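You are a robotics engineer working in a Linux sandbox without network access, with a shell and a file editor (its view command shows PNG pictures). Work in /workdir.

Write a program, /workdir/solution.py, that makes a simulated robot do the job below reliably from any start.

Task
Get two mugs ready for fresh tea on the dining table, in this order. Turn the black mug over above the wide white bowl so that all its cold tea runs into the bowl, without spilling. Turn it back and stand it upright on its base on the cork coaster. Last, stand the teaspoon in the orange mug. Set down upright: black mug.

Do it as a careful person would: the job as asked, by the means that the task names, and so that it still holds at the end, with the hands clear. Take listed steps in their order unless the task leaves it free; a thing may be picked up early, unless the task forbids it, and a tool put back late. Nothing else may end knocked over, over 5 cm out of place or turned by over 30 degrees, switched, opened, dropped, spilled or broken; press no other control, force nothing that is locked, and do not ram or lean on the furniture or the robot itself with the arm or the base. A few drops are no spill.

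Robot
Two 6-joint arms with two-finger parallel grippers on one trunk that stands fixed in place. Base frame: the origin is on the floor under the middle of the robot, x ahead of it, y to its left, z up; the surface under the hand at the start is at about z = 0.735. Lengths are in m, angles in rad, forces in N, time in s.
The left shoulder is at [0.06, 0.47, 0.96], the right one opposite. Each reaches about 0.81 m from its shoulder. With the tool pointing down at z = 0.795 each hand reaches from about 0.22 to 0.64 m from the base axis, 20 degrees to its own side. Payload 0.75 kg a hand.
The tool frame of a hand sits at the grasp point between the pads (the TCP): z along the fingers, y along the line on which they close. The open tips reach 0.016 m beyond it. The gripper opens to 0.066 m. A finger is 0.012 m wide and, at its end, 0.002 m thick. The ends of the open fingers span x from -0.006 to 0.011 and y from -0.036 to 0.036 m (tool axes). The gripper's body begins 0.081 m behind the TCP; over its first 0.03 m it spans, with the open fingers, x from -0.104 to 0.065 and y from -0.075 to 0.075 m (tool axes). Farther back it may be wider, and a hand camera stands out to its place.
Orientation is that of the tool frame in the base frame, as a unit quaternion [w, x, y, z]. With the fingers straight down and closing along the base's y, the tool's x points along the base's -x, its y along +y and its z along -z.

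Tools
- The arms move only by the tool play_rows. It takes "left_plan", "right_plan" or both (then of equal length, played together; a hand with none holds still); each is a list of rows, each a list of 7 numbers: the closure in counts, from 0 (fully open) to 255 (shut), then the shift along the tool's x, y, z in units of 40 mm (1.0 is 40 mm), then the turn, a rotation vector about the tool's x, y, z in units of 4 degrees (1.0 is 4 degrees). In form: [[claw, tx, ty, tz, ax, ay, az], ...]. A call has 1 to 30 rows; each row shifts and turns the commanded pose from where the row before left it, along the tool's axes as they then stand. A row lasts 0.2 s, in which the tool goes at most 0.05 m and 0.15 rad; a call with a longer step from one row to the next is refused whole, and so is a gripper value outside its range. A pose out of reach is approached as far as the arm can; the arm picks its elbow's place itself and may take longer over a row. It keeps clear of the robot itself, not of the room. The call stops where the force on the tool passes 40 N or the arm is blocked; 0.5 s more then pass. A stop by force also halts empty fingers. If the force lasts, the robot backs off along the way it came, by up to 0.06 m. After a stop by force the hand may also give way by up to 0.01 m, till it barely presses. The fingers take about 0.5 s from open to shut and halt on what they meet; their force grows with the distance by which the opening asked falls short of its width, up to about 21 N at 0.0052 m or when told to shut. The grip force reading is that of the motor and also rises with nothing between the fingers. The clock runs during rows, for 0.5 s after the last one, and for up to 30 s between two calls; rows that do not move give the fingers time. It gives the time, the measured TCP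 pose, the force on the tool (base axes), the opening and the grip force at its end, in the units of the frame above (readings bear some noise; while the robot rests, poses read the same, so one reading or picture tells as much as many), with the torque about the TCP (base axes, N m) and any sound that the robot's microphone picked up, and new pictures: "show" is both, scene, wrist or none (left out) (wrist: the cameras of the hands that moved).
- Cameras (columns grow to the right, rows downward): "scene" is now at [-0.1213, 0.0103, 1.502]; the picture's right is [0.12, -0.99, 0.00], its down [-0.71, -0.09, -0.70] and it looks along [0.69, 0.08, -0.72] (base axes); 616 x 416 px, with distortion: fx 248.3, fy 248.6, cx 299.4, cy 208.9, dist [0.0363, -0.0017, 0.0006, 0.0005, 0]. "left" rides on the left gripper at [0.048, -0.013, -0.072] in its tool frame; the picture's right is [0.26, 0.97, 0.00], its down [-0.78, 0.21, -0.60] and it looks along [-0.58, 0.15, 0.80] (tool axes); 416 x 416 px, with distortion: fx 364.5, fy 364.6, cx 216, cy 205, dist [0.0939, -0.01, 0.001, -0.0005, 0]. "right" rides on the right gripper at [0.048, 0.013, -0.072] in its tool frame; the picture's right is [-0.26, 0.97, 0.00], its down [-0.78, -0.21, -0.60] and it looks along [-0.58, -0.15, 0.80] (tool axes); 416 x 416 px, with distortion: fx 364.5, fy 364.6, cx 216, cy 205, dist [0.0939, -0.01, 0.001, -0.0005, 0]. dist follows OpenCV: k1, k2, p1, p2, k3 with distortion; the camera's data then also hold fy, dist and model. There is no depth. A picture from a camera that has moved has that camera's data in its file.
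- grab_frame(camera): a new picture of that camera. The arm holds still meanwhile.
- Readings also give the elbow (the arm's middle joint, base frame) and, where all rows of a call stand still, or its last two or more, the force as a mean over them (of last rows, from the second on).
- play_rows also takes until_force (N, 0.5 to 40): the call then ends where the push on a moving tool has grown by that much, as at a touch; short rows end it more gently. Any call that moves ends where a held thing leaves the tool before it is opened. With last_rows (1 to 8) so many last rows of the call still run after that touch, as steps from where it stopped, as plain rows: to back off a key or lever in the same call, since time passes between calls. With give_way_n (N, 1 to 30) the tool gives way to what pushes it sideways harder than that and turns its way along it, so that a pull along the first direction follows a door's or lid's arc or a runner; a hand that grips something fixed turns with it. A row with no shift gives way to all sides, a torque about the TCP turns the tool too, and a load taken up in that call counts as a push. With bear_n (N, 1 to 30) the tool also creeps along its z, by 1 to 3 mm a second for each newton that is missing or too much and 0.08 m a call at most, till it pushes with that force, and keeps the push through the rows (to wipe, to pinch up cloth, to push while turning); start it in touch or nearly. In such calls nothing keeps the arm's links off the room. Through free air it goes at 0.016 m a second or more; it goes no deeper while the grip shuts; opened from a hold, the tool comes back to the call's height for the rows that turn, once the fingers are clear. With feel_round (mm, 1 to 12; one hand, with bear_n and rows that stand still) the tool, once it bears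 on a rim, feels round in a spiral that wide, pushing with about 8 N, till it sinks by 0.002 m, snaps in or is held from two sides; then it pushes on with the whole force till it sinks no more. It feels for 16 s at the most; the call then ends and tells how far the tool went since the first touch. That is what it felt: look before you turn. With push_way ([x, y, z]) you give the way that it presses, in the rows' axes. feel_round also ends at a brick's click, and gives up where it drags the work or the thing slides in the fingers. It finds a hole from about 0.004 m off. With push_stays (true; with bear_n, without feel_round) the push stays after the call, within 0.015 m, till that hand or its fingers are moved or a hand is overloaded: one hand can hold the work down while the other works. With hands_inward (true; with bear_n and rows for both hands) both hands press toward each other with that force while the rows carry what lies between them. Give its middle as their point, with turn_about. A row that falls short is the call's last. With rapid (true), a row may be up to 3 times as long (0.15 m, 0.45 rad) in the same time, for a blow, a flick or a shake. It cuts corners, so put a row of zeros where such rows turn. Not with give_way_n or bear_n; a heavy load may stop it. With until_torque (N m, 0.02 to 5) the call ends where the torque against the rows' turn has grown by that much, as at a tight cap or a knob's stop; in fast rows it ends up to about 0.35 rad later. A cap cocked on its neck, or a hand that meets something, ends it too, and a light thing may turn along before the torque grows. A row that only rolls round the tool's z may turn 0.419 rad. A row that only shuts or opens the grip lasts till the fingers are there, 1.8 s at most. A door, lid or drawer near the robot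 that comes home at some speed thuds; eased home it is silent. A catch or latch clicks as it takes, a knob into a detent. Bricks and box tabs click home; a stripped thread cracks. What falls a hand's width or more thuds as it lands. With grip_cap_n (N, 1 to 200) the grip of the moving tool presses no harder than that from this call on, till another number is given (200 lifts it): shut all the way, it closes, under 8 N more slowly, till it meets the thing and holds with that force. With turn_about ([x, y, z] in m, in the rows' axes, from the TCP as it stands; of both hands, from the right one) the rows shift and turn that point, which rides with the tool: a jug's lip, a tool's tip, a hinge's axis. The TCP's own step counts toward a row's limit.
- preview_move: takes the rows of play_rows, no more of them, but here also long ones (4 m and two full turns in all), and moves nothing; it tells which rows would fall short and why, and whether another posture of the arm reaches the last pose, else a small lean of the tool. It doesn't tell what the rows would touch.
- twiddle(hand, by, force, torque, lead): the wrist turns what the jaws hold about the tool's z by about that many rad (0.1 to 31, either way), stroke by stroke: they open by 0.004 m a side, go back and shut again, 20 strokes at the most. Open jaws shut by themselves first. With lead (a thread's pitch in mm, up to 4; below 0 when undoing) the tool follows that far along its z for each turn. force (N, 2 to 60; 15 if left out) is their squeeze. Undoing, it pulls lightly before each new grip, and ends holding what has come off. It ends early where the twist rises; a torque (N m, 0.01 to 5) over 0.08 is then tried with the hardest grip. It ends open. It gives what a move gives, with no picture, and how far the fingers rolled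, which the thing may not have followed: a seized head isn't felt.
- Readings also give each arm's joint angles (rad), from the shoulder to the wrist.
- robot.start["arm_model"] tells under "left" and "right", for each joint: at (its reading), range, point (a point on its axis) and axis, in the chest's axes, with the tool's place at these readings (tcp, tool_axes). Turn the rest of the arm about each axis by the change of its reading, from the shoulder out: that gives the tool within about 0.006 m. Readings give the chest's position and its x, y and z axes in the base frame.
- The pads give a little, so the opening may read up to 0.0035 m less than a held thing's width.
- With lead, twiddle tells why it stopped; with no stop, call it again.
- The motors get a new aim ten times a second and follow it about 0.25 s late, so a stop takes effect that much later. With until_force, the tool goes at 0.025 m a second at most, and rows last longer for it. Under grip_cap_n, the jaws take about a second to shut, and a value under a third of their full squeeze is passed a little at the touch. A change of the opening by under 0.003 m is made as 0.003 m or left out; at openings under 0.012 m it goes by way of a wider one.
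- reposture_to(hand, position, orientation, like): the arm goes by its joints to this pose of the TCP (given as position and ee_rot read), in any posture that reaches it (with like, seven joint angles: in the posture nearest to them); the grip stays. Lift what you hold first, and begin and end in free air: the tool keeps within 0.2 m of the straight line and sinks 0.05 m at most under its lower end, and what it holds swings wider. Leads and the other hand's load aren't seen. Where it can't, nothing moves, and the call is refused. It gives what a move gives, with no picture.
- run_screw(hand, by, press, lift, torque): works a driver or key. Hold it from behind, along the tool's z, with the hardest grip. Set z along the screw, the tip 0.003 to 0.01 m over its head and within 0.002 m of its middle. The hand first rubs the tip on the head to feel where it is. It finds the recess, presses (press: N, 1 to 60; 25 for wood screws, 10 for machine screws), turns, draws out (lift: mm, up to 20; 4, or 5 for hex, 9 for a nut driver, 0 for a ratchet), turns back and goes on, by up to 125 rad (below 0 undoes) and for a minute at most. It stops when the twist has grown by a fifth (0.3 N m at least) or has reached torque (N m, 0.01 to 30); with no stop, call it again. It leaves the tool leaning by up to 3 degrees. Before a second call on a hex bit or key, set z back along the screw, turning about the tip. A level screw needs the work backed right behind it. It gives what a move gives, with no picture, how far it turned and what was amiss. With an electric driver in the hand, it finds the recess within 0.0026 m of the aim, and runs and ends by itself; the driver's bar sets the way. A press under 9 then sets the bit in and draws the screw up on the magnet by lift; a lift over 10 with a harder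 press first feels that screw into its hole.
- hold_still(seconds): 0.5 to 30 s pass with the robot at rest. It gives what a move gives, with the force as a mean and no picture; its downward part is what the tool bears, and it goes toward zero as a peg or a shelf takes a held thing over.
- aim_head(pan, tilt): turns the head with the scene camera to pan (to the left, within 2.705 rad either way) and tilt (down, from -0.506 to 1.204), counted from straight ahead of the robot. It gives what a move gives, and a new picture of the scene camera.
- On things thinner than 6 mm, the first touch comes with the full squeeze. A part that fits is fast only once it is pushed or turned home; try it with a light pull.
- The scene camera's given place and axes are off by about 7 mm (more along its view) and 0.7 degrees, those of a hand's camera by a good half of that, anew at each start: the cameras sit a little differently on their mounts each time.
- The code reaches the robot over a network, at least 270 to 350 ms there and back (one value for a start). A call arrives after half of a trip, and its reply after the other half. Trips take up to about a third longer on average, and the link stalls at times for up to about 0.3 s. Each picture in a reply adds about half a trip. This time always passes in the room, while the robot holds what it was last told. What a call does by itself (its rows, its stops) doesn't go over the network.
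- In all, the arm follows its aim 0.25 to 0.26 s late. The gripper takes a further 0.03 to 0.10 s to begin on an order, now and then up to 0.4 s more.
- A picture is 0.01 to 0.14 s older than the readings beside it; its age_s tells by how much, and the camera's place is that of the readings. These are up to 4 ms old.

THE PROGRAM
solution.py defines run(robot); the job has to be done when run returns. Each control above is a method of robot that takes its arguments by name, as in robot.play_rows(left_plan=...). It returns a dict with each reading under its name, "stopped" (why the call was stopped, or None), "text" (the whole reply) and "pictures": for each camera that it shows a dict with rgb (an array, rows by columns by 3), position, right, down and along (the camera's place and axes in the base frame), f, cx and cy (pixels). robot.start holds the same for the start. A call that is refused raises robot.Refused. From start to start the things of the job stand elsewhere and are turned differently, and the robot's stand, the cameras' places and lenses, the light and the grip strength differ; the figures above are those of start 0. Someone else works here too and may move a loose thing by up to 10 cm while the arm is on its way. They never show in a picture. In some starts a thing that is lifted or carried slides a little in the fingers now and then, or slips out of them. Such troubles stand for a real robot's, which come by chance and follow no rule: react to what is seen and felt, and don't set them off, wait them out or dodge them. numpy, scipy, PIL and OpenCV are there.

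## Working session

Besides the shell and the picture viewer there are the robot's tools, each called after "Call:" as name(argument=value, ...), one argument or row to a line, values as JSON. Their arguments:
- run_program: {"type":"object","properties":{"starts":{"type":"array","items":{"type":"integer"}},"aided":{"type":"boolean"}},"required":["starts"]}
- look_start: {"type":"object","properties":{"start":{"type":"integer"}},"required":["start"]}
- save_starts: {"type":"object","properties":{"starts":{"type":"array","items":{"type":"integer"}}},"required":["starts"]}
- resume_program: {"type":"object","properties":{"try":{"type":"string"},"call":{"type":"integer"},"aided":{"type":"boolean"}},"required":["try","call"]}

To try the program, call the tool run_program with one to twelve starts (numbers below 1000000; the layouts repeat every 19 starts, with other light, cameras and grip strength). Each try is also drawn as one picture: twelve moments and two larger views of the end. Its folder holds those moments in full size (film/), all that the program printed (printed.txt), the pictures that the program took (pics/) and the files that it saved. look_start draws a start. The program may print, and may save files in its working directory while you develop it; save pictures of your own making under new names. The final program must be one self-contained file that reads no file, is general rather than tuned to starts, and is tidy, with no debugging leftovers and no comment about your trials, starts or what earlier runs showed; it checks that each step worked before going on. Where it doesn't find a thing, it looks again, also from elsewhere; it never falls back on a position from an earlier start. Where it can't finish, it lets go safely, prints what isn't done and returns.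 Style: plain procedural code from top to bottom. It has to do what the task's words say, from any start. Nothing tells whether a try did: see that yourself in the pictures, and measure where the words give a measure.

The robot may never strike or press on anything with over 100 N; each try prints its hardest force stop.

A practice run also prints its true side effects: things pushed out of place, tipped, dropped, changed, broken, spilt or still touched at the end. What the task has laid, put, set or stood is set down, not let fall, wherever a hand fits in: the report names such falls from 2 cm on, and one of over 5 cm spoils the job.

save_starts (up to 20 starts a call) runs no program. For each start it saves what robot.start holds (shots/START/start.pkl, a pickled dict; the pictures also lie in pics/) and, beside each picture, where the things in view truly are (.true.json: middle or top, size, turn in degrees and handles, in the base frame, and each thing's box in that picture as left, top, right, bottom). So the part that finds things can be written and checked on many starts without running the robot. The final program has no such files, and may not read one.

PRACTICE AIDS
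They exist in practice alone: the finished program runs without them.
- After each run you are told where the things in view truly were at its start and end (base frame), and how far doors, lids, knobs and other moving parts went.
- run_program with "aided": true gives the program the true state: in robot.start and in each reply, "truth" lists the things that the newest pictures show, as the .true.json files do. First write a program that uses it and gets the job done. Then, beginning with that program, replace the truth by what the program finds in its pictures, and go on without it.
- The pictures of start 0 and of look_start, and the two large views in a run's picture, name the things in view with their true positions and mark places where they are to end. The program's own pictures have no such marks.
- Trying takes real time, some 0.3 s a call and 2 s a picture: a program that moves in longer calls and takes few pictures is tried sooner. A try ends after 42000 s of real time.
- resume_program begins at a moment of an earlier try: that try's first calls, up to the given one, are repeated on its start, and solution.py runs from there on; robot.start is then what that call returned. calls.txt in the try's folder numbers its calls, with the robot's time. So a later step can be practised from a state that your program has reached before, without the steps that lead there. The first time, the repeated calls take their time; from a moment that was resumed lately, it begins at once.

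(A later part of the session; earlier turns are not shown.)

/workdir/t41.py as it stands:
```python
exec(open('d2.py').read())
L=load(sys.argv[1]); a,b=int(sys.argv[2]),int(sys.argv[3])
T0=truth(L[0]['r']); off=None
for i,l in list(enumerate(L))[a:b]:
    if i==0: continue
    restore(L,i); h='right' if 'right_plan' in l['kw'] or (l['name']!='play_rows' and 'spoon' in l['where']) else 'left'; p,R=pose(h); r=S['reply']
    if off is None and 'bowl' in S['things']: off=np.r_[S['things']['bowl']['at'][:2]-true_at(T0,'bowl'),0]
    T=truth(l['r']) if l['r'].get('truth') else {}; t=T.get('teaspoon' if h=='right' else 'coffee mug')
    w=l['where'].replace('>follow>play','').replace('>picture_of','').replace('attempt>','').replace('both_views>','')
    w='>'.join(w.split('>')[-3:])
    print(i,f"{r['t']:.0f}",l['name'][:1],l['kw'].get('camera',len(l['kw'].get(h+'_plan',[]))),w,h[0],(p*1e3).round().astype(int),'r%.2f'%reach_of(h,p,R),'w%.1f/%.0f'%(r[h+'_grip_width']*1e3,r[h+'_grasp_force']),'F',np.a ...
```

```bash
cd /workdir; python t41.py 014_start5 11 62 | grep -v " g \|recover" | cut -c1-200; python t41.py 015_start5 11 18 | cut -c1-200;  python t41.py 015_start5 70 110 | grep -v "recover" | cut -c1-200; python t41.py 016_start10 62 140 | grep -v "recover" | cut -c1-200
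```

```text
11 27 p 1 empty_mug>pick_up_mug>go_straight l [404  77 851] r0.45 w32.0/0 F [ 3 -3  6] T [354  70 781] y157 t 0 
12 29 p 5 empty_mug>pick_up_mug>go_straight l [406  78 816] r0.45 w32.0/0 F [ 3 -5  6] T [354  70 781] y157 t 0 
13 30 p 3 pick_up_mug>set_claw>play l [407  77 815] r0.45 w6.8/26 F [ 5 -4  8] T [355  73 783] y156 t 3 
14 32 p 5 empty_mug>pick_up_mug>go_straight l [409  79 862] r0.45 w3.7/27 F [ -2   2 -11] T [378  67 785] y165 t 21 
15 35 p 9 empty_mug>watch>swing r [ 321 -204 1008] r0.39 w66.0/0 F [3 1 8] T [ 449 -293  740] y163 t 0 
16 37 p 4 carry>rise>go_straight l [409  78 910] r0.46 w0.0/22 F [ 2 -2  2] T [398  90 781] y153 t 0 in row 3 (left hand): the held thing left the tool; 
22 47 p 5 park>rise>go_straight l [409  78 998] r0.49 w38.1/0 F [ 0  1 -8] T [398  90 781] y153 t 0 
26 64 p 30 empty_mug>pick_up_mug>swing l [ 433  228 1044] r0.48 w66.0/0 F [-10   9  -5] T [398  90 781] y153 t 0 
27 68 p 16 empty_mug>pick_up_mug>swing l [394  38 953] r0.50 w66.0/0 F [-9 15 -2] T [398  90 781] y153 t 0 
30 76 p 30 empty_mug>pick_up_mug>swing l [425  75 957] r0.50 w66.0/0 F [ 14 -17   0] T [398  90 781] y153 t 0 
31 80 p 16 empty_mug>pick_up_mug>swing l [445  95 965] r0.49 w66.0/0 F [ 11 -12  -2] T [398  90 781] y153 t 0 
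34 84 p 5 empty_mug>pick_up_mug>go_straight l [446  99 862] r0.46 w66.0/0 F [ 3 -2  6] T [398  90 781] y153 t 0 
37 86 p 1 empty_mug>pick_up_mug>go_straight l [446  99 854] r0.46 w32.0/0 F [ 3 -3  6] T [398  90 781] y153 t 0 
38 88 p 6 empty_mug>pick_up_mug>go_straight l [447  99 812] r0.46 w32.0/0 F [ 4 -3  6] T [398  90 781] y153 t 0 
39 90 p 3 pick_up_mug>set_claw>play l [447  99 812] r0.46 w7.8/27 F [ 2 -2 10] T [396  93 782] y148 t 2 
40 93 p 5 empty_mug>pick_up_mug>go_straight l [448  98 863] r0.46 w0.0/21 F [-2  1  0] T [408  87 781] y150 t 0 in row 5 (left hand): the held thing left the tool; 
46 103 p 7 park>rise>go_straight l [447  99 996] r0.50 w38.1/0 F [-2  0 -9] T [408  87 781] y150 t 0 
50 116 p 23 empty_mug>pick_up_mug>swing l [451  81 954] r0.51 w66.0/0 F [-11  11   0] T [408  87 781] y150 t 0 
53 120 p 4 empty_mug>pick_up_mug>go_straight l [455  93 862] r0.47 w66.0/0 F [ 3 -3  6] T [408  87 781] y150 t 0 
56 123 p 1 empty_mug>pick_up_mug>go_straight l [458  94 852] r0.47 w32.0/0 F [-2  0  3] T [408  87 781] y150 t 0 
57 125 p 5 empty_mug>pick_up_mug>go_straight l [458  95 814] r0.47 w32.0/0 F [ 3 -3  5] T [408  87 781] y150 t 0 
58 127 p 3 pick_up_mug>set_claw>play l [458  94 814] r0.47 w7.5/27 F [-7  4  6] T [408  89 782] y147 t 1 
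59 128 p 5 empty_mug>pick_up_mug>go_straight l [458  94 857] r0.47 w7.1/27 F [ -1   0 -13] T [410  89 822] y147 t 3 
60 132 p 11 empty_mug>watch>swing r [ 319 -201 1019] r0.39 w66.0/0 F [1 0 7] T [ 449 -293  740] y163 t 0 
61 134 p 4 carry>rise>go_straight l [460  96 935] r0.49 w7.1/27 F [  0   0 -12] T [413  91 900] y148 t 3 
11 26 p 1 empty_mug>pick_up_mug>go_straight l [404  77 850] r0.45 w32.0/0 F [ 1 -1  6] T [354  70 781] y157 t 0 
12 27 p 1 empty_mug>pick_up_mug>go_straight l [405  78 852] r0.45 w32.0/0 F [-7  6 -3] T [354  70 781] y157 t 0 
13 29 p 5 empty_mug>pick_up_mug>go_straight l [408  77 817] r0.45 w32.0/0 F [ 4 -2  6] T [354  70 781] y157 t 0 
14 30 p 1 empty_mug>pick_up_mug>go_straight l [405  76 814] r0.44 w32.0/0 F [ 3 -2  7] T [354  70 781] y157 t 0 
15 32 p 3 pick_up_mug>set_claw>play l [405  75 813] r0.44 w7.1/26 F [-1  2  7] T [353  72 782] y154 t 1 
16 34 p 5 empty_mug>pick_up_mug>go_straight l [404  76 858] r0.45 w5.4/28 F [ -2   0 -13] T [353  66 823] y160 t 7 
17 36 p 9 empty_mug>watch>swing r [ 323 -204 1010] r0.39 w66.0/0 F [1 0 8] T [ 449 -293  740] y163 t 0 
70 136 g right stand_spoon>pick_up_spoon>wrist_view r [ 443 -255 1026] r0.54 w66.0/0 F [-16 -11  -5] T [ 451 -294  740] y163 t 0 
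71 139 p 6 stand_spoon>pick_up_spoon>go_straight r [ 462 -243  892] r0.51 w66.0/0 F [2 2 6] T [ 451 -294  740] y163 t 0 
72 139 g right stand_spoon>pick_up_spoon>wrist_view r [ 462 -243  891] r0.51 w66.0/0 F [2 2 6] T [ 451 -294  740] y163 t 0 
73 139 g scene stand_spoon>pick_up_spoon>scene_view r [ 462 -243  891] r0.51 w66.0/0 F [2 2 6] T [ 451 -294  740] y163 t 0 
74 143 p 4 stand_spoon>pick_up_spoon>go_straight r [ 466 -248  791] r0.50 w66.0/0 F [4 3 5] T [ 451 -294  740] y163 t 0 
75 143 g right stand_spoon>pick_up_spoon>wrist_view r [ 466 -248  791] r0.50 w66.0/0 F [4 3 5] T [ 451 -294  740] y163 t 0 
76 143 g scene stand_spoon>pick_up_spoon>scene_view r [ 466 -248  791] r0.50 w66.0/0 F [4 3 5] T [ 451 -294  740] y163 t 0 
77 146 p 4 stand_spoon>pick_up_spoon>go_straight r [ 466 -239  761] r0.50 w38.1/0 F [-14  -9   5] T [ 451 -294  740] y163 t 0 
78 147 p 1 stand_spoon>pick_up_spoon>go_straight r [ 465 -240  759] r0.50 w38.1/0 F [6 6 2] T [ 451 -294  740] y163 t 0 
79 148 p 1 stand_spoon>pick_up_spoon>lower_to_touch r [ 467 -242  759] r0.50 w38.1/0 F [-13  -8   5] T [ 451 -294  740] y163 t 0 
80 149 p 1 stand_spoon>pick_up_spoon>lower_to_touch r [ 467 -243  756] r0.50 w38.1/0 F [-15 -10   4] T [ 451 -294  740] y163 t 0 
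81 150 p 1 stand_spoon>pick_up_spoon>lower_to_touch r [ 467 -243  755] r0.50 w38.1/0 F [-12  -9   6] T [ 451 -294  740] y163 t 0 
82 152 p 1 stand_spoon>pick_up_spoon>lower_to_touch r [ 467 -243  754] r0.50 w37.7/0 F [-12  -9  10] T [ 451 -294  740] y163 t 0 
83 153 p 1 pick_up_spoon>lower_to_touch>relax r [ 466 -243  754] r0.50 w38.1/0 F [ 8  4 -5] T [ 451 -294  740] y163 t 0 
84 154 p 3 pick_up_spoon>set_claw>play r [ 465 -243  755] r0.50 w13.9/27 F [4 2 0] T [ 451 -294  741] y164 t 0 
85 156 p 5 stand_spoon>pick_up_spoon>go_straight r [ 463 -243  803] r0.50 w13.9/27 F [-2  0 -9] T [ 449 -295  790] y165 t 1 
86 158 p 12 stand_spoon>rise>go_straight r [ 457 -246  864] r0.50 w0.0/22 F [-8 -5 -2] T [ 456 -269  740] y166 t 0 in row 4 (right hand): the held thing left the tool;
93 173 p 7 park>rise>go_straight r [ 453 -247  997] r0.54 w38.1/0 F [ 0  0 -9] T [ 456 -269  740] y166 t 0 
95 179 p 1 stand_spoon>park>swing r [ 271 -472 1145] r0.44 w66.0/0 F [-7 -2 -6] T [ 456 -269  740] y166 t 0 
96 179 g scene stand_spoon>search>scene_view r [ 271 -472 1145] r0.44 w66.0/0 F [-7 -2 -6] T [ 456 -269  740] y166 t 0 
97 184 p 15 stand_spoon>watch>swing l [ 330  147 1005] r0.43 w66.0/0 F [-2  2  3] T [469 286 787] y-167 t 0 
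98 184 g left stand_spoon>wrist_view r [ 273 -472 1146] r0.44 w66.0/0 F [-6 -1 -4] T [ 456 -269  740] y166 t 0 
99 184 g scene pick_up_spoon>search>scene_view r [ 273 -472 1146] r0.44 w66.0/0 F [-6 -1 -4] T [ 456 -269  740] y166 t 0 
100 192 p 20 stand_spoon>pick_up_spoon>swing r [ 430 -230 1034] r0.54 w66.0/0 F [-15 -12  -7] T [ 456 -269  740] y166 t 0 
101 192 g right stand_spoon>pick_up_spoon>wrist_view r [ 429 -230 1033] r0.54 w66.0/0 F [-15 -12  -7] T [ 456 -269  740] y166 t 0 
102 195 p 6 stand_spoon>pick_up_spoon>go_straight r [ 465 -206  891] r0.53 w66.0/0 F [-13 -10   1] T [ 456 -269  740] y166 t 0 
103 195 g right stand_spoon>pick_up_spoon>wrist_view r [ 465 -206  891] r0.53 w66.0/0 F [-13 -10   1] T [ 456 -269  740] y166 t 0 
104 195 g scene stand_spoon>pick_up_spoon>scene_view r [ 465 -206  891] r0.53 w66.0/0 F [-13 -10   1] T [ 456 -269  740] y166 t 0 
105 198 p 4 stand_spoon>pick_up_spoon>go_straight r [ 470 -219  795] r0.52 w66.0/0 F [4 3 4] T [ 456 -269  740] y166 t 0 
106 198 g right stand_spoon>pick_up_spoon>wrist_view r [ 470 -219  795] r0.52 w66.0/0 F [4 3 4] T [ 456 -269  740] y166 t 0 
107 198 g scene stand_spoon>pick_up_spoon>scene_view r [ 470 -219  795] r0.52 w66.0/0 F [4 3 4] T [ 456 -269  740] y166 t 0 
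108 202 p 4 stand_spoon>pick_up_spoon>go_straight r [ 468 -214  759] r0.52 w38.1/0 F [-14 -11   6] T [ 456 -269  740] y166 t 0 
109 203 p 1 stand_spoon>pick_up_spoon>lower_to_touch r [ 471 -214  758] r0.52 w38.1/0 F [-11  -8   5] T [ 456 -269  740] y166 t 0 
62 108 p 25 stand_mug>park>swing l [ 267  476 1154] r0.43 w66.0/0 F [9 0 8] T [553 158 787] y-75 t 0 
63 108 g right stand_mug>wrist_view l [ 267  476 1154] r0.43 w66.0/0 F [9 0 8] T [553 158 787] y-75 t 0 
64 108 g scene stand_mug>scene_view l [ 267  476 1154] r0.43 w66.0/0 F [9 0 8] T [553 158 787] y-75 t 0 
65 113 p 14 stand_spoon>park>swing r [ 267 -468 1153] r0.44 w66.0/0 F [8 2 6] T [ 315 -319  740] y-167 t 0 
66 113 g scene stand_spoon>search>scene_view r [ 267 -468 1153] r0.44 w66.0/0 F [8 2 6] T [ 315 -319  740] y-167 t 0 
67 118 p 13 stand_spoon>watch>swing l [ 300  125 1014] r0.41 w66.0/0 F [1 0 6] T [553 158 787] y-75 t 0 
68 118 g left stand_spoon>wrist_view r [ 265 -469 1153] r0.44 w66.0/0 F [7 1 5] T [ 315 -319  740] y-167 t 0 
69 118 g scene pick_up_spoon>search>scene_view r [ 265 -469 1153] r0.44 w66.0/0 F [7 1 5] T [ 315 -319  740] y-167 t 0 
70 125 p 19 stand_spoon>pick_up_spoon>swing r [ 308 -263 1029] r0.45 w66.0/0 F [ -7 -10  -3] T [ 315 -319  740] y-167 t 0 
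71 125 g right stand_spoon>pick_up_spoon>wrist_view r [ 309 -263 1029] r0.45 w66.0/0 F [ -7 -10  -3] T [ 315 -319  740] y-167 t 0 
72 128 p 6 stand_spoon>pick_up_spoon>go_straight r [ 301 -263  891] r0.39 w66.0/0 F [1 2 6] T [ 315 -319  740] y-167 t 0 
73 128 g right stand_spoon>pick_up_spoon>wrist_view r [ 302 -264  890] r0.39 w66.0/0 F [1 2 6] T [ 315 -319  740] y-167 t 0 
74 128 g scene stand_spoon>pick_up_spoon>scene_view r [ 302 -264  890] r0.39 w66.0/0 F [1 2 6] T [ 315 -319  740] y-167 t 0 
75 131 p 4 stand_spoon>pick_up_spoon>go_straight r [ 305 -269  797] r0.37 w66.0/0 F [2 4 6] T [ 315 -323  741] y-167 t 0 
76 132 p 1 stand_spoon>pick_up_spoon>go_straight r [ 302 -270  791] r0.37 w66.0/0 F [-2 -3  6] T [ 318 -412  740] y-167 t 0 
77 132 g right stand_spoon>pick_up_spoon>wrist_view r [ 302 -270  791] r0.37 w66.0/0 F [-2 -3  6] T [ 318 -412  740] y-167 t 0 
78 132 g scene stand_spoon>pick_up_spoon>scene_view r [ 302 -270  791] r0.37 w66.0/0 F [-2 -3  6] T [ 318 -412  740] y-167 t 0 
85 149 p 11 park>rise>go_straight r [ 298 -267 1005] r0.43 w66.0/0 F [ 1  0 -8] T [ 318 -412  740] y-167 t 0 
87 154 p 1 stand_spoon>park>swing r [ 274 -472 1146] r0.44 w66.0/0 F [ -7  -2 -10] T [ 318 -412  740] y-167 t 0 
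88 154 g scene stand_spoon>search>scene_view r [ 274 -472 1146] r0.44 w66.0/0 F [ -7  -2 -10] T [ 318 -412  740] y-167 t 0 
89 159 p 12 stand_spoon>watch>swing l [ 303  122 1013] r0.41 w66.0/0 F [ 1 -1  6] T [553 158 787] y-75 t 0 
90 159 g left stand_spoon>wrist_view r [ 274 -472 1146] r0.44 w66.0/0 F [-3 -1 -4] T [ 318 -412  740] y-167 t 0 
91 159 g scene pick_up_spoon>search>scene_view r [ 274 -472 1146] r0.44 w66.0/0 F [-3 -1 -4] T [ 318 -412  740] y-167 t 0 
92 166 p 17 stand_spoon>pick_up_spoon>swing r [ 305 -356 1034] r0.39 w66.0/0 F [0 0 7] T [ 318 -412  740] y-167 t 0 
93 166 g right stand_spoon>pick_up_spoon>wrist_view r [ 306 -356 1034] r0.39 w66.0/0 F [0 0 7] T [ 318 -412  740] y-167 t 0 
94 168 p 6 stand_spoon>pick_up_spoon>go_straight r [ 303 -359  895] r0.32 w66.0/0 F [0 2 6] T [ 318 -412  740] y-167 t 0 
95 168 g right stand_spoon>pick_up_spoon>wrist_view r [ 303 -359  895] r0.32 w66.0/0 F [0 2 6] T [ 318 -412  740] y-167 t 0 
96 168 g scene stand_spoon>pick_up_spoon>scene_view r [ 303 -359  895] r0.32 w66.0/0 F [0 2 6] T [ 318 -412  740] y-167 t 0 
97 172 p 5 stand_spoon>pick_up_spoon>go_straight r [ 306 -363  792] r0.30 w66.0/0 F [0 3 7] T [ 318 -412  740] y-167 t 0 
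98 172 g right stand_spoon>pick_up_spoon>wrist_view r [ 306 -363  792] r0.30 w66.0/0 F [0 3 7] T [ 318 -412  740] y-167 t 0 
99 172 g scene stand_spoon>pick_up_spoon>scene_view r [ 306 -363  792] r0.30 w66.0/0 F [0 3 7] T [ 318 -412  740] y-167 t 0 
100 175 p 4 stand_spoon>pick_up_spoon>go_straight r [ 310 -356  762] r0.31 w38.1/0 F [-5 -6  6] T [ 318 -412  740] y-167 t 0 
101 176 p 1 stand_spoon>pick_up_spoon>go_straight r [ 304 -361  758] r0.30 w38.1/0 F [ 6  6 -2] T [ 318 -412  740] y-167 t 0 
102 177 p 1 stand_spoon>pick_up_spoon>go_straight r [ 307 -357  764] r0.30 w38.1/0 F [ -1  -2 -10] T [ 318 -412  740] y-167 t 0 
103 178 p 1 stand_spoon>pick_up_spoon>go_straight r [ 307 -356  761] r0.30 w38.1/0 F [0 2 6] T [ 318 -412  740] y-167 t 0 
104 179 p 1 stand_spoon>pick_up_spoon>lower_to_touch r [ 305 -360  758] r0.30 w38.1/0 F [2 3 6] T [ 318 -412  740] y-167 t 0 
105 180 p 1 stand_spoon>pick_up_spoon>lower_to_touch r [ 304 -360  756] r0.30 w38.1/0 F [-4 -5  7] T [ 318 -412  740] y-167 t 0 
106 181 p 1 stand_spoon>pick_up_spoon>lower_to_touch r [ 306 -359  755] r0.30 w38.1/0 F [-5 -5  6] T [ 318 -412  740] y-167 t 0 
107 182 p 1 stand_spoon>pick_up_spoon>lower_to_touch r [ 306 -358  752] r0.30 w38.1/0 F [-8 -5 11] T [ 318 -412  740] y-167 t 0 
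108 183 p 1 stand_spoon>pick_up_spoon>lower_to_touch r [ 306 -359  752] r0.30 w38.1/0 F [-11  -6  24] T [ 318 -412  740] y-167 t 0 
109 184 p 1 pick_up_spoon>lower_to_touch>relax r [ 306 -359  752] r0.30 w38.1/0 F [ 0  3 -1] T [ 318 -412  740] y-167 t 0 
110 185 p 3 pick_up_spoon>set_claw>play r [ 306 -360  752] r0.30 w13.6/34 F [0 0 0] T [ 317 -413  741] y-167 t 0 
111 188 p 6 stand_spoon>pick_up_spoon>go_straight r [ 303 -358  804] r0.30 w0.0/26 F [ 1 -1  0] T [ 310 -404  740] y-165 t 0 in row 6 (right hand): the held thing left the tool;
118 201 p 10 park>rise>go_straight r [ 303 -355 1000] r0.38 w38.1/0 F [ 2  1 -8] T [ 310 -404  740] y-165 t 0 
120 207 p 1 stand_spoon>park>swing r [ 273 -473 1148] r0.44 w66.0/0 F [ -7  -2 -10] T [ 310 -404  740] y-165 t 0 
121 207 g scene stand_spoon>search>scene_view r [ 273 -473 1148] r0.44 w66.0/0 F [ -7  -2 -10] T [ 310 -404  740] y-165 t 0 
122 211 p 13 stand_spoon>watch>swing l [ 302  124 1013] r0.41 w66.0/0 F [2 0 7] T [553 158 787] y-75 t 0 
123 211 g left stand_spoon>wrist_view r [ 274 -473 1148] r0.44 w66.0/0 F [-4 -2 -6] T [ 310 -404  740] y-165 t 0 
124 211 g scene pick_up_spoon>search>scene_view r [ 274 -473 1148] r0.44 w66.0/0 F [-4 -2 -6] T [ 310 -404  740] y-165 t 0 
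125 218 p 17 stand_spoon>pick_up_spoon>swing r [ 294 -349 1031] r0.39 w66.0/0 F [0 0 6] T [ 310 -404  740] y-165 t 0 
126 218 g right stand_spoon>pick_up_spoon>wrist_view r [ 294 -349 1031] r0.39 w66.0/0 F [0 0 6] T [ 310 -404  740] y-165 t 0 
127 220 p 6 stand_spoon>pick_up_spoon>go_straight r [ 296 -351  892] r0.32 w66.0/0 F [0 1 6] T [ 310 -404  740] y-165 t 0 
128 220 g right stand_spoon>pick_up_spoon>wrist_view r [ 296 -351  892] r0.32 w66.0/0 F [0 1 6] T [ 310 -404  740] y-165 t 0 
129 220 g scene stand_spoon>pick_up_spoon>scene_view r [ 296 -351  892] r0.32 w66.0/0 F [0 1 6] T [ 310 -404  740] y-165 t 0 
130 223 p 4 stand_spoon>pick_up_spoon>go_straight r [ 300 -352  793] r0.30 w66.0/0 F [1 2 5] T [ 310 -404  740] y-165 t 0 
131 223 g right stand_spoon>pick_up_spoon>wrist_view r [ 300 -352  793] r0.30 w66.0/0 F [1 2 5] T [ 310 -404  740] y-165 t 0 
132 223 g scene stand_spoon>pick_up_spoon>scene_view r [ 300 -352  793] r0.30 w66.0/0 F [1 2 5] T [ 310 -404  740] y-165 t 0 
133 226 p 4 stand_spoon>pick_up_spoon>go_straight r [ 295 -348  759] r0.30 w38.1/0 F [1 0 6] T [ 310 -404  740] y-165 t 0 
134 228 p 1 stand_spoon>pick_up_spoon>lower_to_touch r [ 295 -349  758] r0.30 w38.1/0 F [-5 -3  6] T [ 310 -404  740] y-165 t 0 
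135 228 p 1 stand_spoon>pick_up_spoon>lower_to_touch r [ 295 -349  756] r0.30 w38.1/0 F [-6 -4  6] T [ 310 -404  740] y-165 t 0 
136 230 p 1 stand_spoon>pick_up_spoon>lower_to_touch r [ 298 -348  753] r0.30 w38.1/0 F [-6 -4  6] T [ 310 -404  740] y-165 t 0 
137 230 p 1 stand_spoon>pick_up_spoon>lower_to_touch r [ 298 -347  752] r0.30 w38.4/1 F [-8 -6 13] T [ 310 -404  740] y-165 t 0 
138 232 p 1 pick_up_spoon>lower_to_touch>relax r [ 298 -348  752] r0.30 w38.1/0 F [ 1  2 -9] T [ 310 -404  740] y-165 t 0 
139 233 p 3 pick_up_spoon>set_claw>play r [ 298 -348  752] r0.30 w13.9/33 F [ 2  3 -2] T [ 312 -404  741] y-165 t 0 
```

View /workdir/runs/016_start14/film.png

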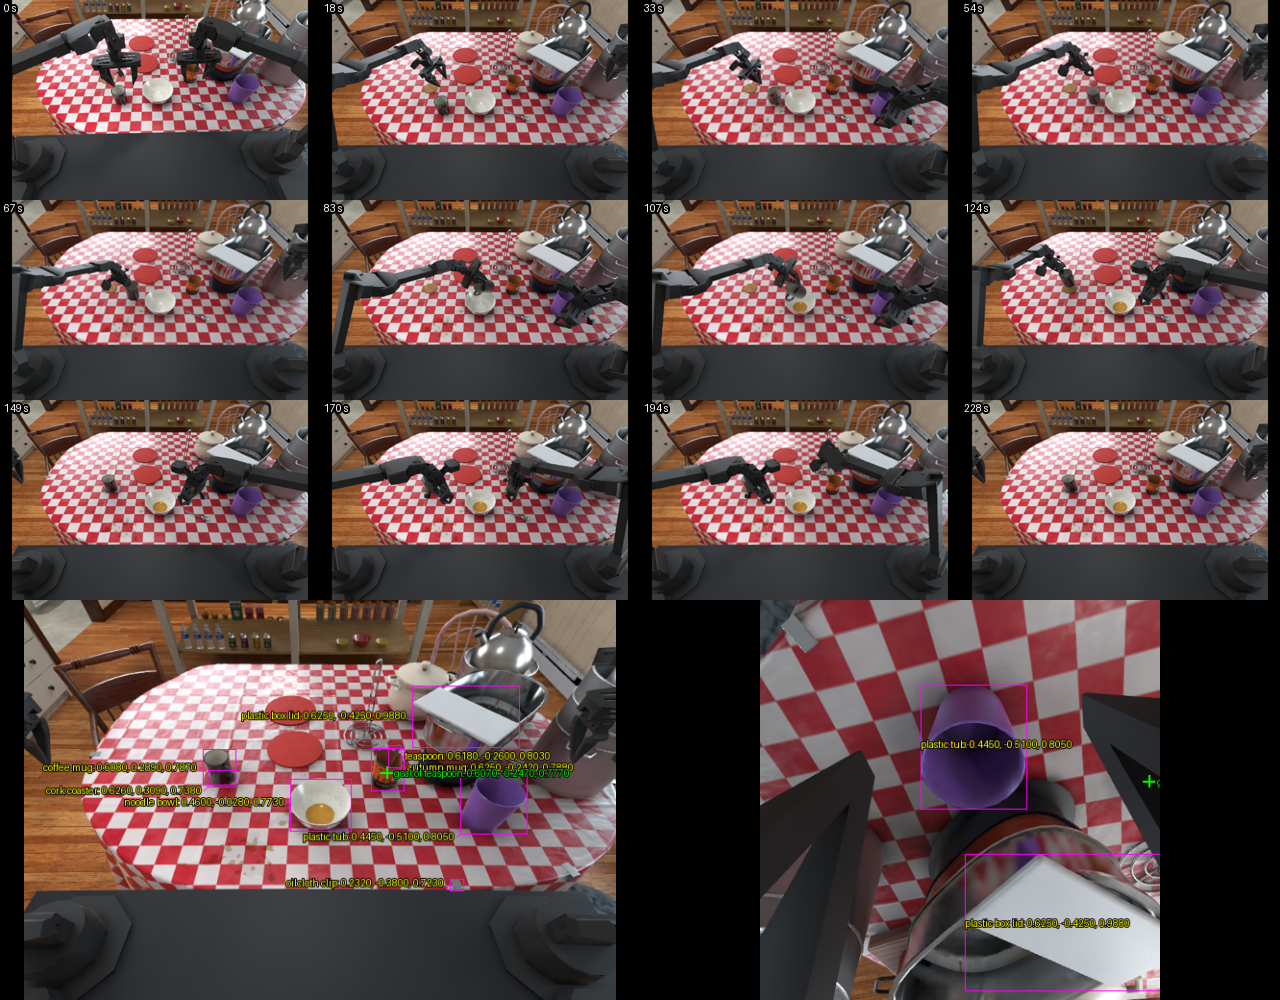

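```bash
cd /workdir; cat mk.sh; wc -l src/*.py; cat src/a.py
```

```text
mkdev() { cat src/{a,b,c,d,e}.py src/dev.py > solution.py; }
mkfinal() { cat src/{a,b,c,d,e}.py > solution.py; }
  357 src/a.py
  220 src/b.py
  199 src/c.py
  295 src/d.py
   25 src/dev.py
  155 src/e.py
 1251 total
"""Empty the black mug into the bowl, stand it on the coaster, stand the teaspoon in the orange mug.

The squares of the tablecloth serve as a calibration target: every picture is aligned to them, and
the hand cameras' true places give the offsets of the arms' joint readings. The left hand pinches
the black mug by its rim; the right hand takes the teaspoon by the end of its handle. While one
hand works, the other one watches with its camera.
"""
import cv2
import numpy as np
from scipy import ndimage
from scipy.optimize import least_squares
from scipy.spatial.transform import Rotation

rad = np.radians

# The things of the job (m): radius and height of the round ones, and the outline of the teaspoon.
TABLE = 0.735
SQUARE = 0.06
SIZE = {"black mug": (0.039, 0.092), "orange mug": (0.043, 0.105), "bowl": (0.088, 0.076), "coaster": (0.047, 0.006)}
SPOON_HALF = 0.069
WORK_AREA = (0.22, 0.78, -0.54, 0.54)

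# The arms: shoulder, sense of the rolling joints, links, joint ranges and the play that friction leaves.
HANDS = ("left", "right")
OTHER = {"left": "right", "right": "left"}
SHOULDER = {"left": np.array([0.06, 0.47, 0.96]), "right": np.array([0.06, -0.47, 0.96])}
SENSE = {"left": -1, "right": 1}
UPPER_ARM, FOREARM, HAND, CRANK = 0.3059, 0.3, 0.1997, 0.1974
LOWEST = np.array([-3.054, -1.815, 0.035, -3.054, -1.8326, -3.054])
HIGHEST = np.array([3.054, 1.2217, 3.1067, 3.054, 2.199, 3.054])
PLAY = rad([0.15, 1.15, 0.5, 0.45, 0.45, 0.45])
EASY_REACH = 0.54
FINGERTIP = np.array([0.0025, 0.0, 0.016])
UP = np.array([0.0, 0.0, 1.0])
NOTHING = np.zeros((0, 4))

# What the program knows so far; run() fills it.
S = {}


# ---------------------------------------------------------------- geometry of the arms

def rot_y(angle):
    c, s = np.cos(angle), np.sin(angle)
    return np.array([[c, 0, s], [0, 1, 0], [-s, 0, c]])


def rot_z(angle):
    c, s = np.cos(angle), np.sin(angle)
    return np.array([[c, -s, 0], [s, c, 0], [0, 0, 1]])


def to_vector(R):
    return Rotation.from_matrix(R).as_rotvec()


def to_matrix(vector):
    return Rotation.from_rotvec(vector).as_matrix()


def wrap(angle):
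    return (angle + np.pi) % (2 * np.pi) - np.pi


def heading(angle):
    return np.array([np.cos(angle), np.sin(angle), 0.0])


def tool_axes(azimuth, pitch, roll=0.0):
    """The tool points along azimuth and pitch below level; with a roll of pi its camera is on top."""
    return rot_z(azimuth) @ rot_y(np.pi / 2 + pitch) @ rot_z(roll)


def arm_points(hand, q):
    """Elbow, wrist and tool axes at the joint angles q."""
    s = SENSE[hand]
    turn = rot_z(s * q[0])
    elbow = SHOULDER[hand] + turn @ rot_y(q[1] + CRANK)[:, 2] * UPPER_ARM
    fore = turn @ rot_y(q[1] + q[2])
    return elbow, elbow + fore[:, 2] * FOREARM, fore @ rot_z(s * q[3]) @ rot_y(q[4]) @ rot_z(s * q[5])


def forward(hand, q):
    _, wrist, R = arm_points(hand, q)
    return wrist + R[:, 2] * HAND, R


def inverse(hand, p, R):
    """Joint angles for a pose, with the wrist bent forward. Beyond reach, the arm is stretched toward it."""
    s = SENSE[hand]
    w = p - R[:, 2] * HAND - SHOULDER[hand]
    azimuth, slope = np.arctan2(w[1], w[0]), np.arctan2(np.hypot(w[0], w[1]), w[2])
    d = np.clip(np.linalg.norm(w), 0.05, UPPER_ARM + FOREARM - 0.004)
    upper = slope - np.arccos((UPPER_ARM ** 2 + d * d - FOREARM ** 2) / (2 * UPPER_ARM * d))
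    fore = slope + np.arccos((FOREARM ** 2 + d * d - UPPER_ARM ** 2) / (2 * FOREARM * d))
    M = (rot_z(azimuth) @ rot_y(fore)).T @ R
    return np.array([s * azimuth, upper - CRANK, fore - upper + CRANK, s * np.arctan2(M[1, 2], M[0, 2]),
                     np.arccos(np.clip(M[2, 2], -1, 1)), s * np.arctan2(M[2, 1], -M[2, 0])])


def hand_balls(opening):
    """Spheres (x, y, z, radius in the tool frame) that cover the fingers (the first eight) and the gripper."""
    fingers = [[0.0025, s * (opening / 2 + y), z, r] for y, z, r in
               ((0.001, 0.011, 0.007), (0.006, -0.004, 0.011), (0.013, -0.026, 0.017), (0.02, -0.055, 0.023)) for s in (-1, 1)]
    rail = [[0, y, -0.098, 0.026] for y in (-0.05, -0.017, 0.017, 0.05)]
    cameras = [[0.045, 0, -0.088, 0.028], [-0.055, 0, -0.105, 0.022], [-0.088, 0, -0.105, 0.028]]
    return np.array(fingers + rail + cameras + [[0, 0, z, 0.04] for z in (-0.135, -0.17, -0.2)])


def placed(balls, p, R):
    return np.c_[p + balls[:, :3] @ R.T, balls[:, 3]]


def call(control, **arguments):
    S["reply"] = {**S["reply"], "pictures": {}, **getattr(S["robot"], control)(**arguments)}


def joints(hand):
    """The joint angles as they truly are: the readings with their offsets."""
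    return np.delete(np.array(S["reply"][hand + "_joint angles"]), 2) + S[hand]["offset"]


def pose(hand):
    p, R = forward(hand, joints(hand))
    return p + S[hand]["shift"], R


def joints_for(hand, p, R):
    return inverse(hand, p - S[hand]["shift"], R)


def read_pose(hand):
    w, x, y, z = S["reply"][hand + "_ee_rot"]
    return np.array(S["reply"][hand + "_position"]), Rotation.from_quat([x, y, z, w]).as_matrix()


def opening(hand):
    return S["reply"][hand + "_grip_width"]


# ---------------------------------------------------------------- cameras and their calibration

def camera_of(picture):
    return dict(picture, position=np.array(picture["position"]),
                axes=np.stack([picture["right"], picture["down"], picture["along"]], 1))


def project(cam, points):
    """Pixel (column, row) of points in space."""
    c = (points - cam["position"]) @ cam["axes"]
    depth = np.maximum(c[..., 2], 1e-3)
    x, y = c[..., 0] / depth, c[..., 1] / depth
    k1, k2, p1, p2, _ = cam["dist"]
    r2 = np.minimum(x * x + y * y, 4)
    gain = 1 + k1 * r2 + k2 * r2 * r2
    return np.stack([cam["cx"] - 0.5 + cam["f"] * (x * gain + 2 * p1 * x * y + p2 * (r2 + 2 * x * x)),
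                     cam["cy"] - 0.5 + cam["fy"] * (y * gain + p1 * (r2 + 2 * y * y) + 2 * p2 * x * y)], -1)


def sample(cam, image, points):
    """The values of an image at a 2-D array of points in space; zero outside the picture."""
    uv = np.clip(project(cam, points), -9, 2000).astype(np.float32)
    return cv2.remap(image, uv[..., 0], uv[..., 1], cv2.INTER_LINEAR)


def plane(area, z, step):
    x, y = np.meshgrid(np.arange(area[0], area[1], step), np.arange(area[2], area[3], step), indexing="ij")
    return np.stack([x, y, np.full_like(x, z)], -1)


def cloth_corners(cam):
    """Rays to the corners of the cloth's squares, and which of the two diagonals is white at each."""
    step, area = 0.002, (0.05, 1.05, -0.7, 0.7)
    points = plane(area, TABLE, step)
    rgb = sample(cam, cam["rgb"].astype(np.float32), points)
    rays = points - cam["position"]
    usable = (rgb[..., 0] > 45) & (-rays[..., 2] > 0.33 * np.linalg.norm(rays, axis=-1))
    pale = cv2.blur((rgb[..., 1] + rgb[..., 2] + 10) / (2 * rgb[..., 0] + 10), (5, 5))
    a, b, c, d = [np.roll(pale, shift, (0, 1)) for shift in ((4, 4), (-4, -4), (4, -4), (-4, 4))]
    first, second = np.minimum(a, b) - np.maximum(c, d), np.minimum(c, d) - np.maximum(a, b)
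    score = np.maximum(first, second) - 0.5 * np.maximum(abs(a - b), abs(c - d))
    score = cv2.GaussianBlur(score * cv2.erode(usable.astype(np.uint8), np.ones((13, 13))), (0, 0), 1)
    i, j = np.nonzero((score > 0.1) & (score == cv2.dilate(score, np.ones((15, 15)))))
    if len(i) == 0:
        return np.zeros((0, 3)), np.zeros(0)
    rough = np.stack([j, i], 1).astype(np.float32)
    fine = cv2.cornerSubPix(cv2.GaussianBlur(rgb[..., 1], (0, 0), 0.8), rough[:, None].copy(), (5, 5), (-1, -1), (3, 30, 0.01))[:, 0]
    keep = np.linalg.norm(fine - rough, axis=1) < 2.5
    rays = np.c_[area[0] + fine[:, 1] * step, area[2] + fine[:, 0] * step, np.full(len(i), TABLE)] - cam["position"]
    return (rays / np.linalg.norm(rays, axis=1, keepdims=True))[keep], np.where(first[i, j] > second[i, j], 1, -1)[keep]


def align_to_cloth(cam, span):
    """The camera, turned (by up to span degrees) and shifted so that it sees the squares where they are, or None."""
    rays, signs = cloth_corners(cam)
    if len(rays) < 6:
        return None
    steps = rad(np.arange(-span, span + 0.1))
    turns = np.stack(np.meshgrid(steps, steps, steps), -1).reshape(-1, 3)
    turned = np.einsum("nij,kj->nki", to_matrix(turns), rays)
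    slopes = turned[..., :2] / -turned[..., 2:]
    diagonals = np.stack([slopes[..., 0] + slopes[..., 1], slopes[..., 0] - slopes[..., 1]])
    lifts = np.linspace(-0.016, 0.016, 5)
    waves = np.array([(signs * np.exp(1j * np.pi * diagonals * (cam["position"][2] + lift - TABLE) / SQUARE)).sum(-1) for lift in lifts])
    i, k = np.unravel_index(abs(waves).sum(1).argmax(), (len(lifts), len(turns)))
    u, v = np.angle(waves[i, :, k]) * SQUARE / np.pi
    corner = cam["position"][:2] + np.array([u + v, u - v]) / 2
    origin = S.setdefault("origin", corner)
    e = origin - corner
    u, v = wrap(np.array([e[0] + e[1], e[0] - e[1]]) * np.pi / SQUARE) * SQUARE / np.pi
    x = np.r_[turns[k], (u + v) / 2, (u - v) / 2, lifts[i]]
    for tolerance in (0.012, 0.006, 0.004):
        d, c = rays @ to_matrix(x[:3]).T, cam["position"] + x[3:]
        hits = c[:2] + d[:, :2] * (TABLE - c[2]) / d[:, 2:] - origin
        cells = np.round(hits / SQUARE)
        good = (np.linalg.norm(hits - cells * SQUARE, axis=1) < tolerance) & ((cells.sum(1) % 2 == 0) == (signs > 0))
        if good.sum() < max(6, 0.6 * len(rays)):
            return None
        corners = np.c_[origin + cells[good] * SQUARE, np.full(good.sum(), TABLE)]

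        def misfit(x):
            d = corners - cam["position"] - x[3:]
            d /= np.linalg.norm(d, axis=1, keepdims=True)
            return np.r_[(d - rays[good] @ to_matrix(x[:3]).T).ravel() * cam["f"], x[3:] / 0.05]

        x = least_squares(misfit, x, loss="soft_l1", f_scale=0.3).x
    return dict(cam, position=cam["position"] + x[3:], axes=to_matrix(x[:3]) @ cam["axes"], corners=good.sum())


def fit_mount(hand):
    """Find where the hand's camera sits, from the outline of the open fingers in its pictures."""
    arm = S[hand]
    points, normals = [], []
    for s in (-1, 1):
        for back in np.linspace(0.003, 0.03, 8):
            points += [[-0.0031 - 0.182 * back, s * 0.0336, 0.016 - back],
                       [0.0084 + 0.145 * back, s * (0.032 + 0.667 * back), 0.016 - back]]
            normals += [[-1, 0, 0.182], [0, s, 0.667]]
        points += [[x, s * 0.0328, 0.016] for x in np.linspace(-0.001, 0.0064, 4)]
        normals += [[0, 0, 1]] * 4
    points, normals = np.array(points), np.array(normals)
    image = cv2.GaussianBlur(np.log(arm["brightest"] + 25), (0, 0), 1)
    best = np.zeros(3)
    for step, count, gap in ((0.002, 9, 0.002), (0.0007, 3, 0.0008), (0.0002, 4, 0.0005)):
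        steps = np.arange(-count, count + 1) * step
        shifts = best + np.stack(np.meshgrid(steps, steps, steps), -1).reshape(-1, 3)
        outside, inside = [sample(arm["camera"], image, points + s * gap * normals - shifts[:, None]) for s in (1, -1)]
        best = shifts[np.clip((outside - inside) * (inside > 3), -0.3, 0.8).mean(1).argmax()]
    arm["mount"] = arm["camera"]["position"] + best


def fit_arm(hand):
    """Find the joints' offsets and the shift of the base that explain where the hand's camera was seen to be."""
    arm = S[hand]
    spread = np.r_[rad([1, 0.4, 0.4, 4, 3, 4]), 0.012, 0.012, 0.003, rad([0.4, 0.4, 0.4])]

    def misfit(x):
        errors = [x / spread]
        for q, cam in arm["sightings"]:
            p, R = forward(hand, q + x[:6])
            seen = cam["axes"] @ arm["camera"]["axes"].T
            weight = min(1, np.sqrt(cam["corners"] / 20))
            errors.append(weight * (p + x[6:9] + seen @ arm["mount"] - cam["position"]) / 0.001)
            errors.append(weight * (to_vector(R.T @ seen) - x[9:]) / rad(0.25))
        return np.concatenate(errors)

    x = least_squares(misfit, np.r_[arm["offset"], arm["shift"], 0, 0, 0], x_scale=spread, loss="soft_l1", f_scale=2).x
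    arm["offset"], arm["shift"] = x[:6], x[6:9]


def arm_balls(hand):
    """Spheres that cover an arm and its gripper."""
    elbow, wrist, _ = arm_points(hand, joints(hand))
    links = [np.r_[end + t * (elbow - end), 0.04] for end in (SHOULDER[hand], wrist) for t in np.linspace(0, 1, 8)]
    return np.r_[placed(hand_balls(opening(hand)), *pose(hand)), links]


def clear_of(cam, balls):
    """An image that is 0 where one of the spheres shows, and 1 elsewhere."""
    clear = np.ones(cam["rgb"].shape[:2], np.float32)
    for ball in balls:
        depth = (ball[:3] - cam["position"]) @ cam["axes"][:, 2]
        column, row = project(cam, ball[:3])
        if depth > 0.02 and max(abs(column), abs(row)) < 2000:
            cv2.circle(clear, (round(column), round(row)), round(cam["f"] * ball[3] / depth), 0, -1)
    return clear


def make_view(cam, balls):
    """A picture's colours in terms that hold in any light, without the robot (given as spheres) and what it holds."""
    clear = clear_of(cam, balls)
    seen = clear * clear_of(cam, np.concatenate([placed(S[hand]["load"], *pose(hand)) for hand in HANDS]))
    rgb = cam["rgb"].astype(np.float32)
    points = plane(WORK_AREA, TABLE, 0.01)
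    colours = sample(cam, rgb * seen[..., None], points)[whiteness(points) > 0.99]
    colours = colours[colours[:, 1] > 0.5 * np.percentile(colours[:, 1], 99.5)]
    rgb = rgb / (np.median(colours, 0) if len(colours) > 10 else np.percentile(rgb, 85, (0, 1)) + 1)
    r, g, b = rgb.transpose(2, 0, 1)
    features = np.dstack([np.log(np.clip(r, 0.2, 1.5)), (r - g) / (r + 0.1), (g - b) / (r + 0.1), np.ones_like(r)])
    return dict(cam, clear=clear, features=(features * seen[..., None]).astype(np.float32))


def whiteness(points):
    """How white the bare cloth is at points of the table: 1 on a white square, 0 on a red one."""
    wave = np.clip(np.sin(np.pi * (points[..., :2] - S["origin"]) / SQUARE) * SQUARE / np.pi / 0.003, -1, 1)
    return 0.5 + 0.5 * wave[..., 0] * wave[..., 1]


def picture_of(name):
    """The newest picture of a camera: the one in the last reply, or else a new one."""
    if name not in S["reply"].get("pictures", {}):
        call("grab_frame", camera=name)
    return camera_of(S["reply"]["pictures"][name])


def scene_view():
    cam = picture_of("scene")
    return make_view(align_to_cloth(cam, 3) or cam, np.r_[arm_balls("left"), arm_balls("right")])


def wrist_view(hand):
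    """The hand camera's view. With open fingers, it also improves the calibration of that arm."""
    arm = S[hand]
    cam = picture_of(hand)
    is_open = opening(hand) > 0.0645
    if is_open:
        arm["brightest"] = np.maximum(arm["brightest"], cam["rgb"][..., 0].astype(np.float32))
        fit_mount(hand)
    p, R = pose(hand)
    cam = dict(cam, position=p + R @ arm["mount"], axes=R @ arm["camera"]["axes"])
    aligned = align_to_cloth(cam, 3 if len(arm["sightings"]) > 1 else 8) if is_open else None
    if aligned:
        q = joints(hand) - arm["offset"]
        arm["sightings"] = [old for old in arm["sightings"] if abs(old[0] - q).max() > 0.01] + [(q, aligned)]
        fit_arm(hand)
        cam = aligned
        R = cam["axes"] @ arm["camera"]["axes"].T
        p = cam["position"] - R @ arm["mount"]
    return make_view(cam, np.r_[placed(hand_balls(opening(hand))[:8], p, R), arm_balls(OTHER[hand])])


def both_views(hand):
    return [wrist_view(hand), scene_view()]


def begin(robot):
    S.clear()
    S.update(robot=robot, reply=robot.start, things={})
    align_to_cloth(camera_of(robot.start["pictures"]["scene"]), 3)
    for hand in HANDS:
        p, R = read_pose(hand)
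        cam = camera_of(robot.start["pictures"][hand])
        cam.update(position=R.T @ (cam["position"] - p), axes=R.T @ cam["axes"])
        S[hand] = dict(camera=cam, mount=cam["position"], brightest=np.float32(0), sightings=[], offset=np.zeros(6),
                       shift=np.zeros(3), aim=(p, R), claw=0, sag=np.zeros(6), lean=np.zeros(6), load=NOTHING)
```

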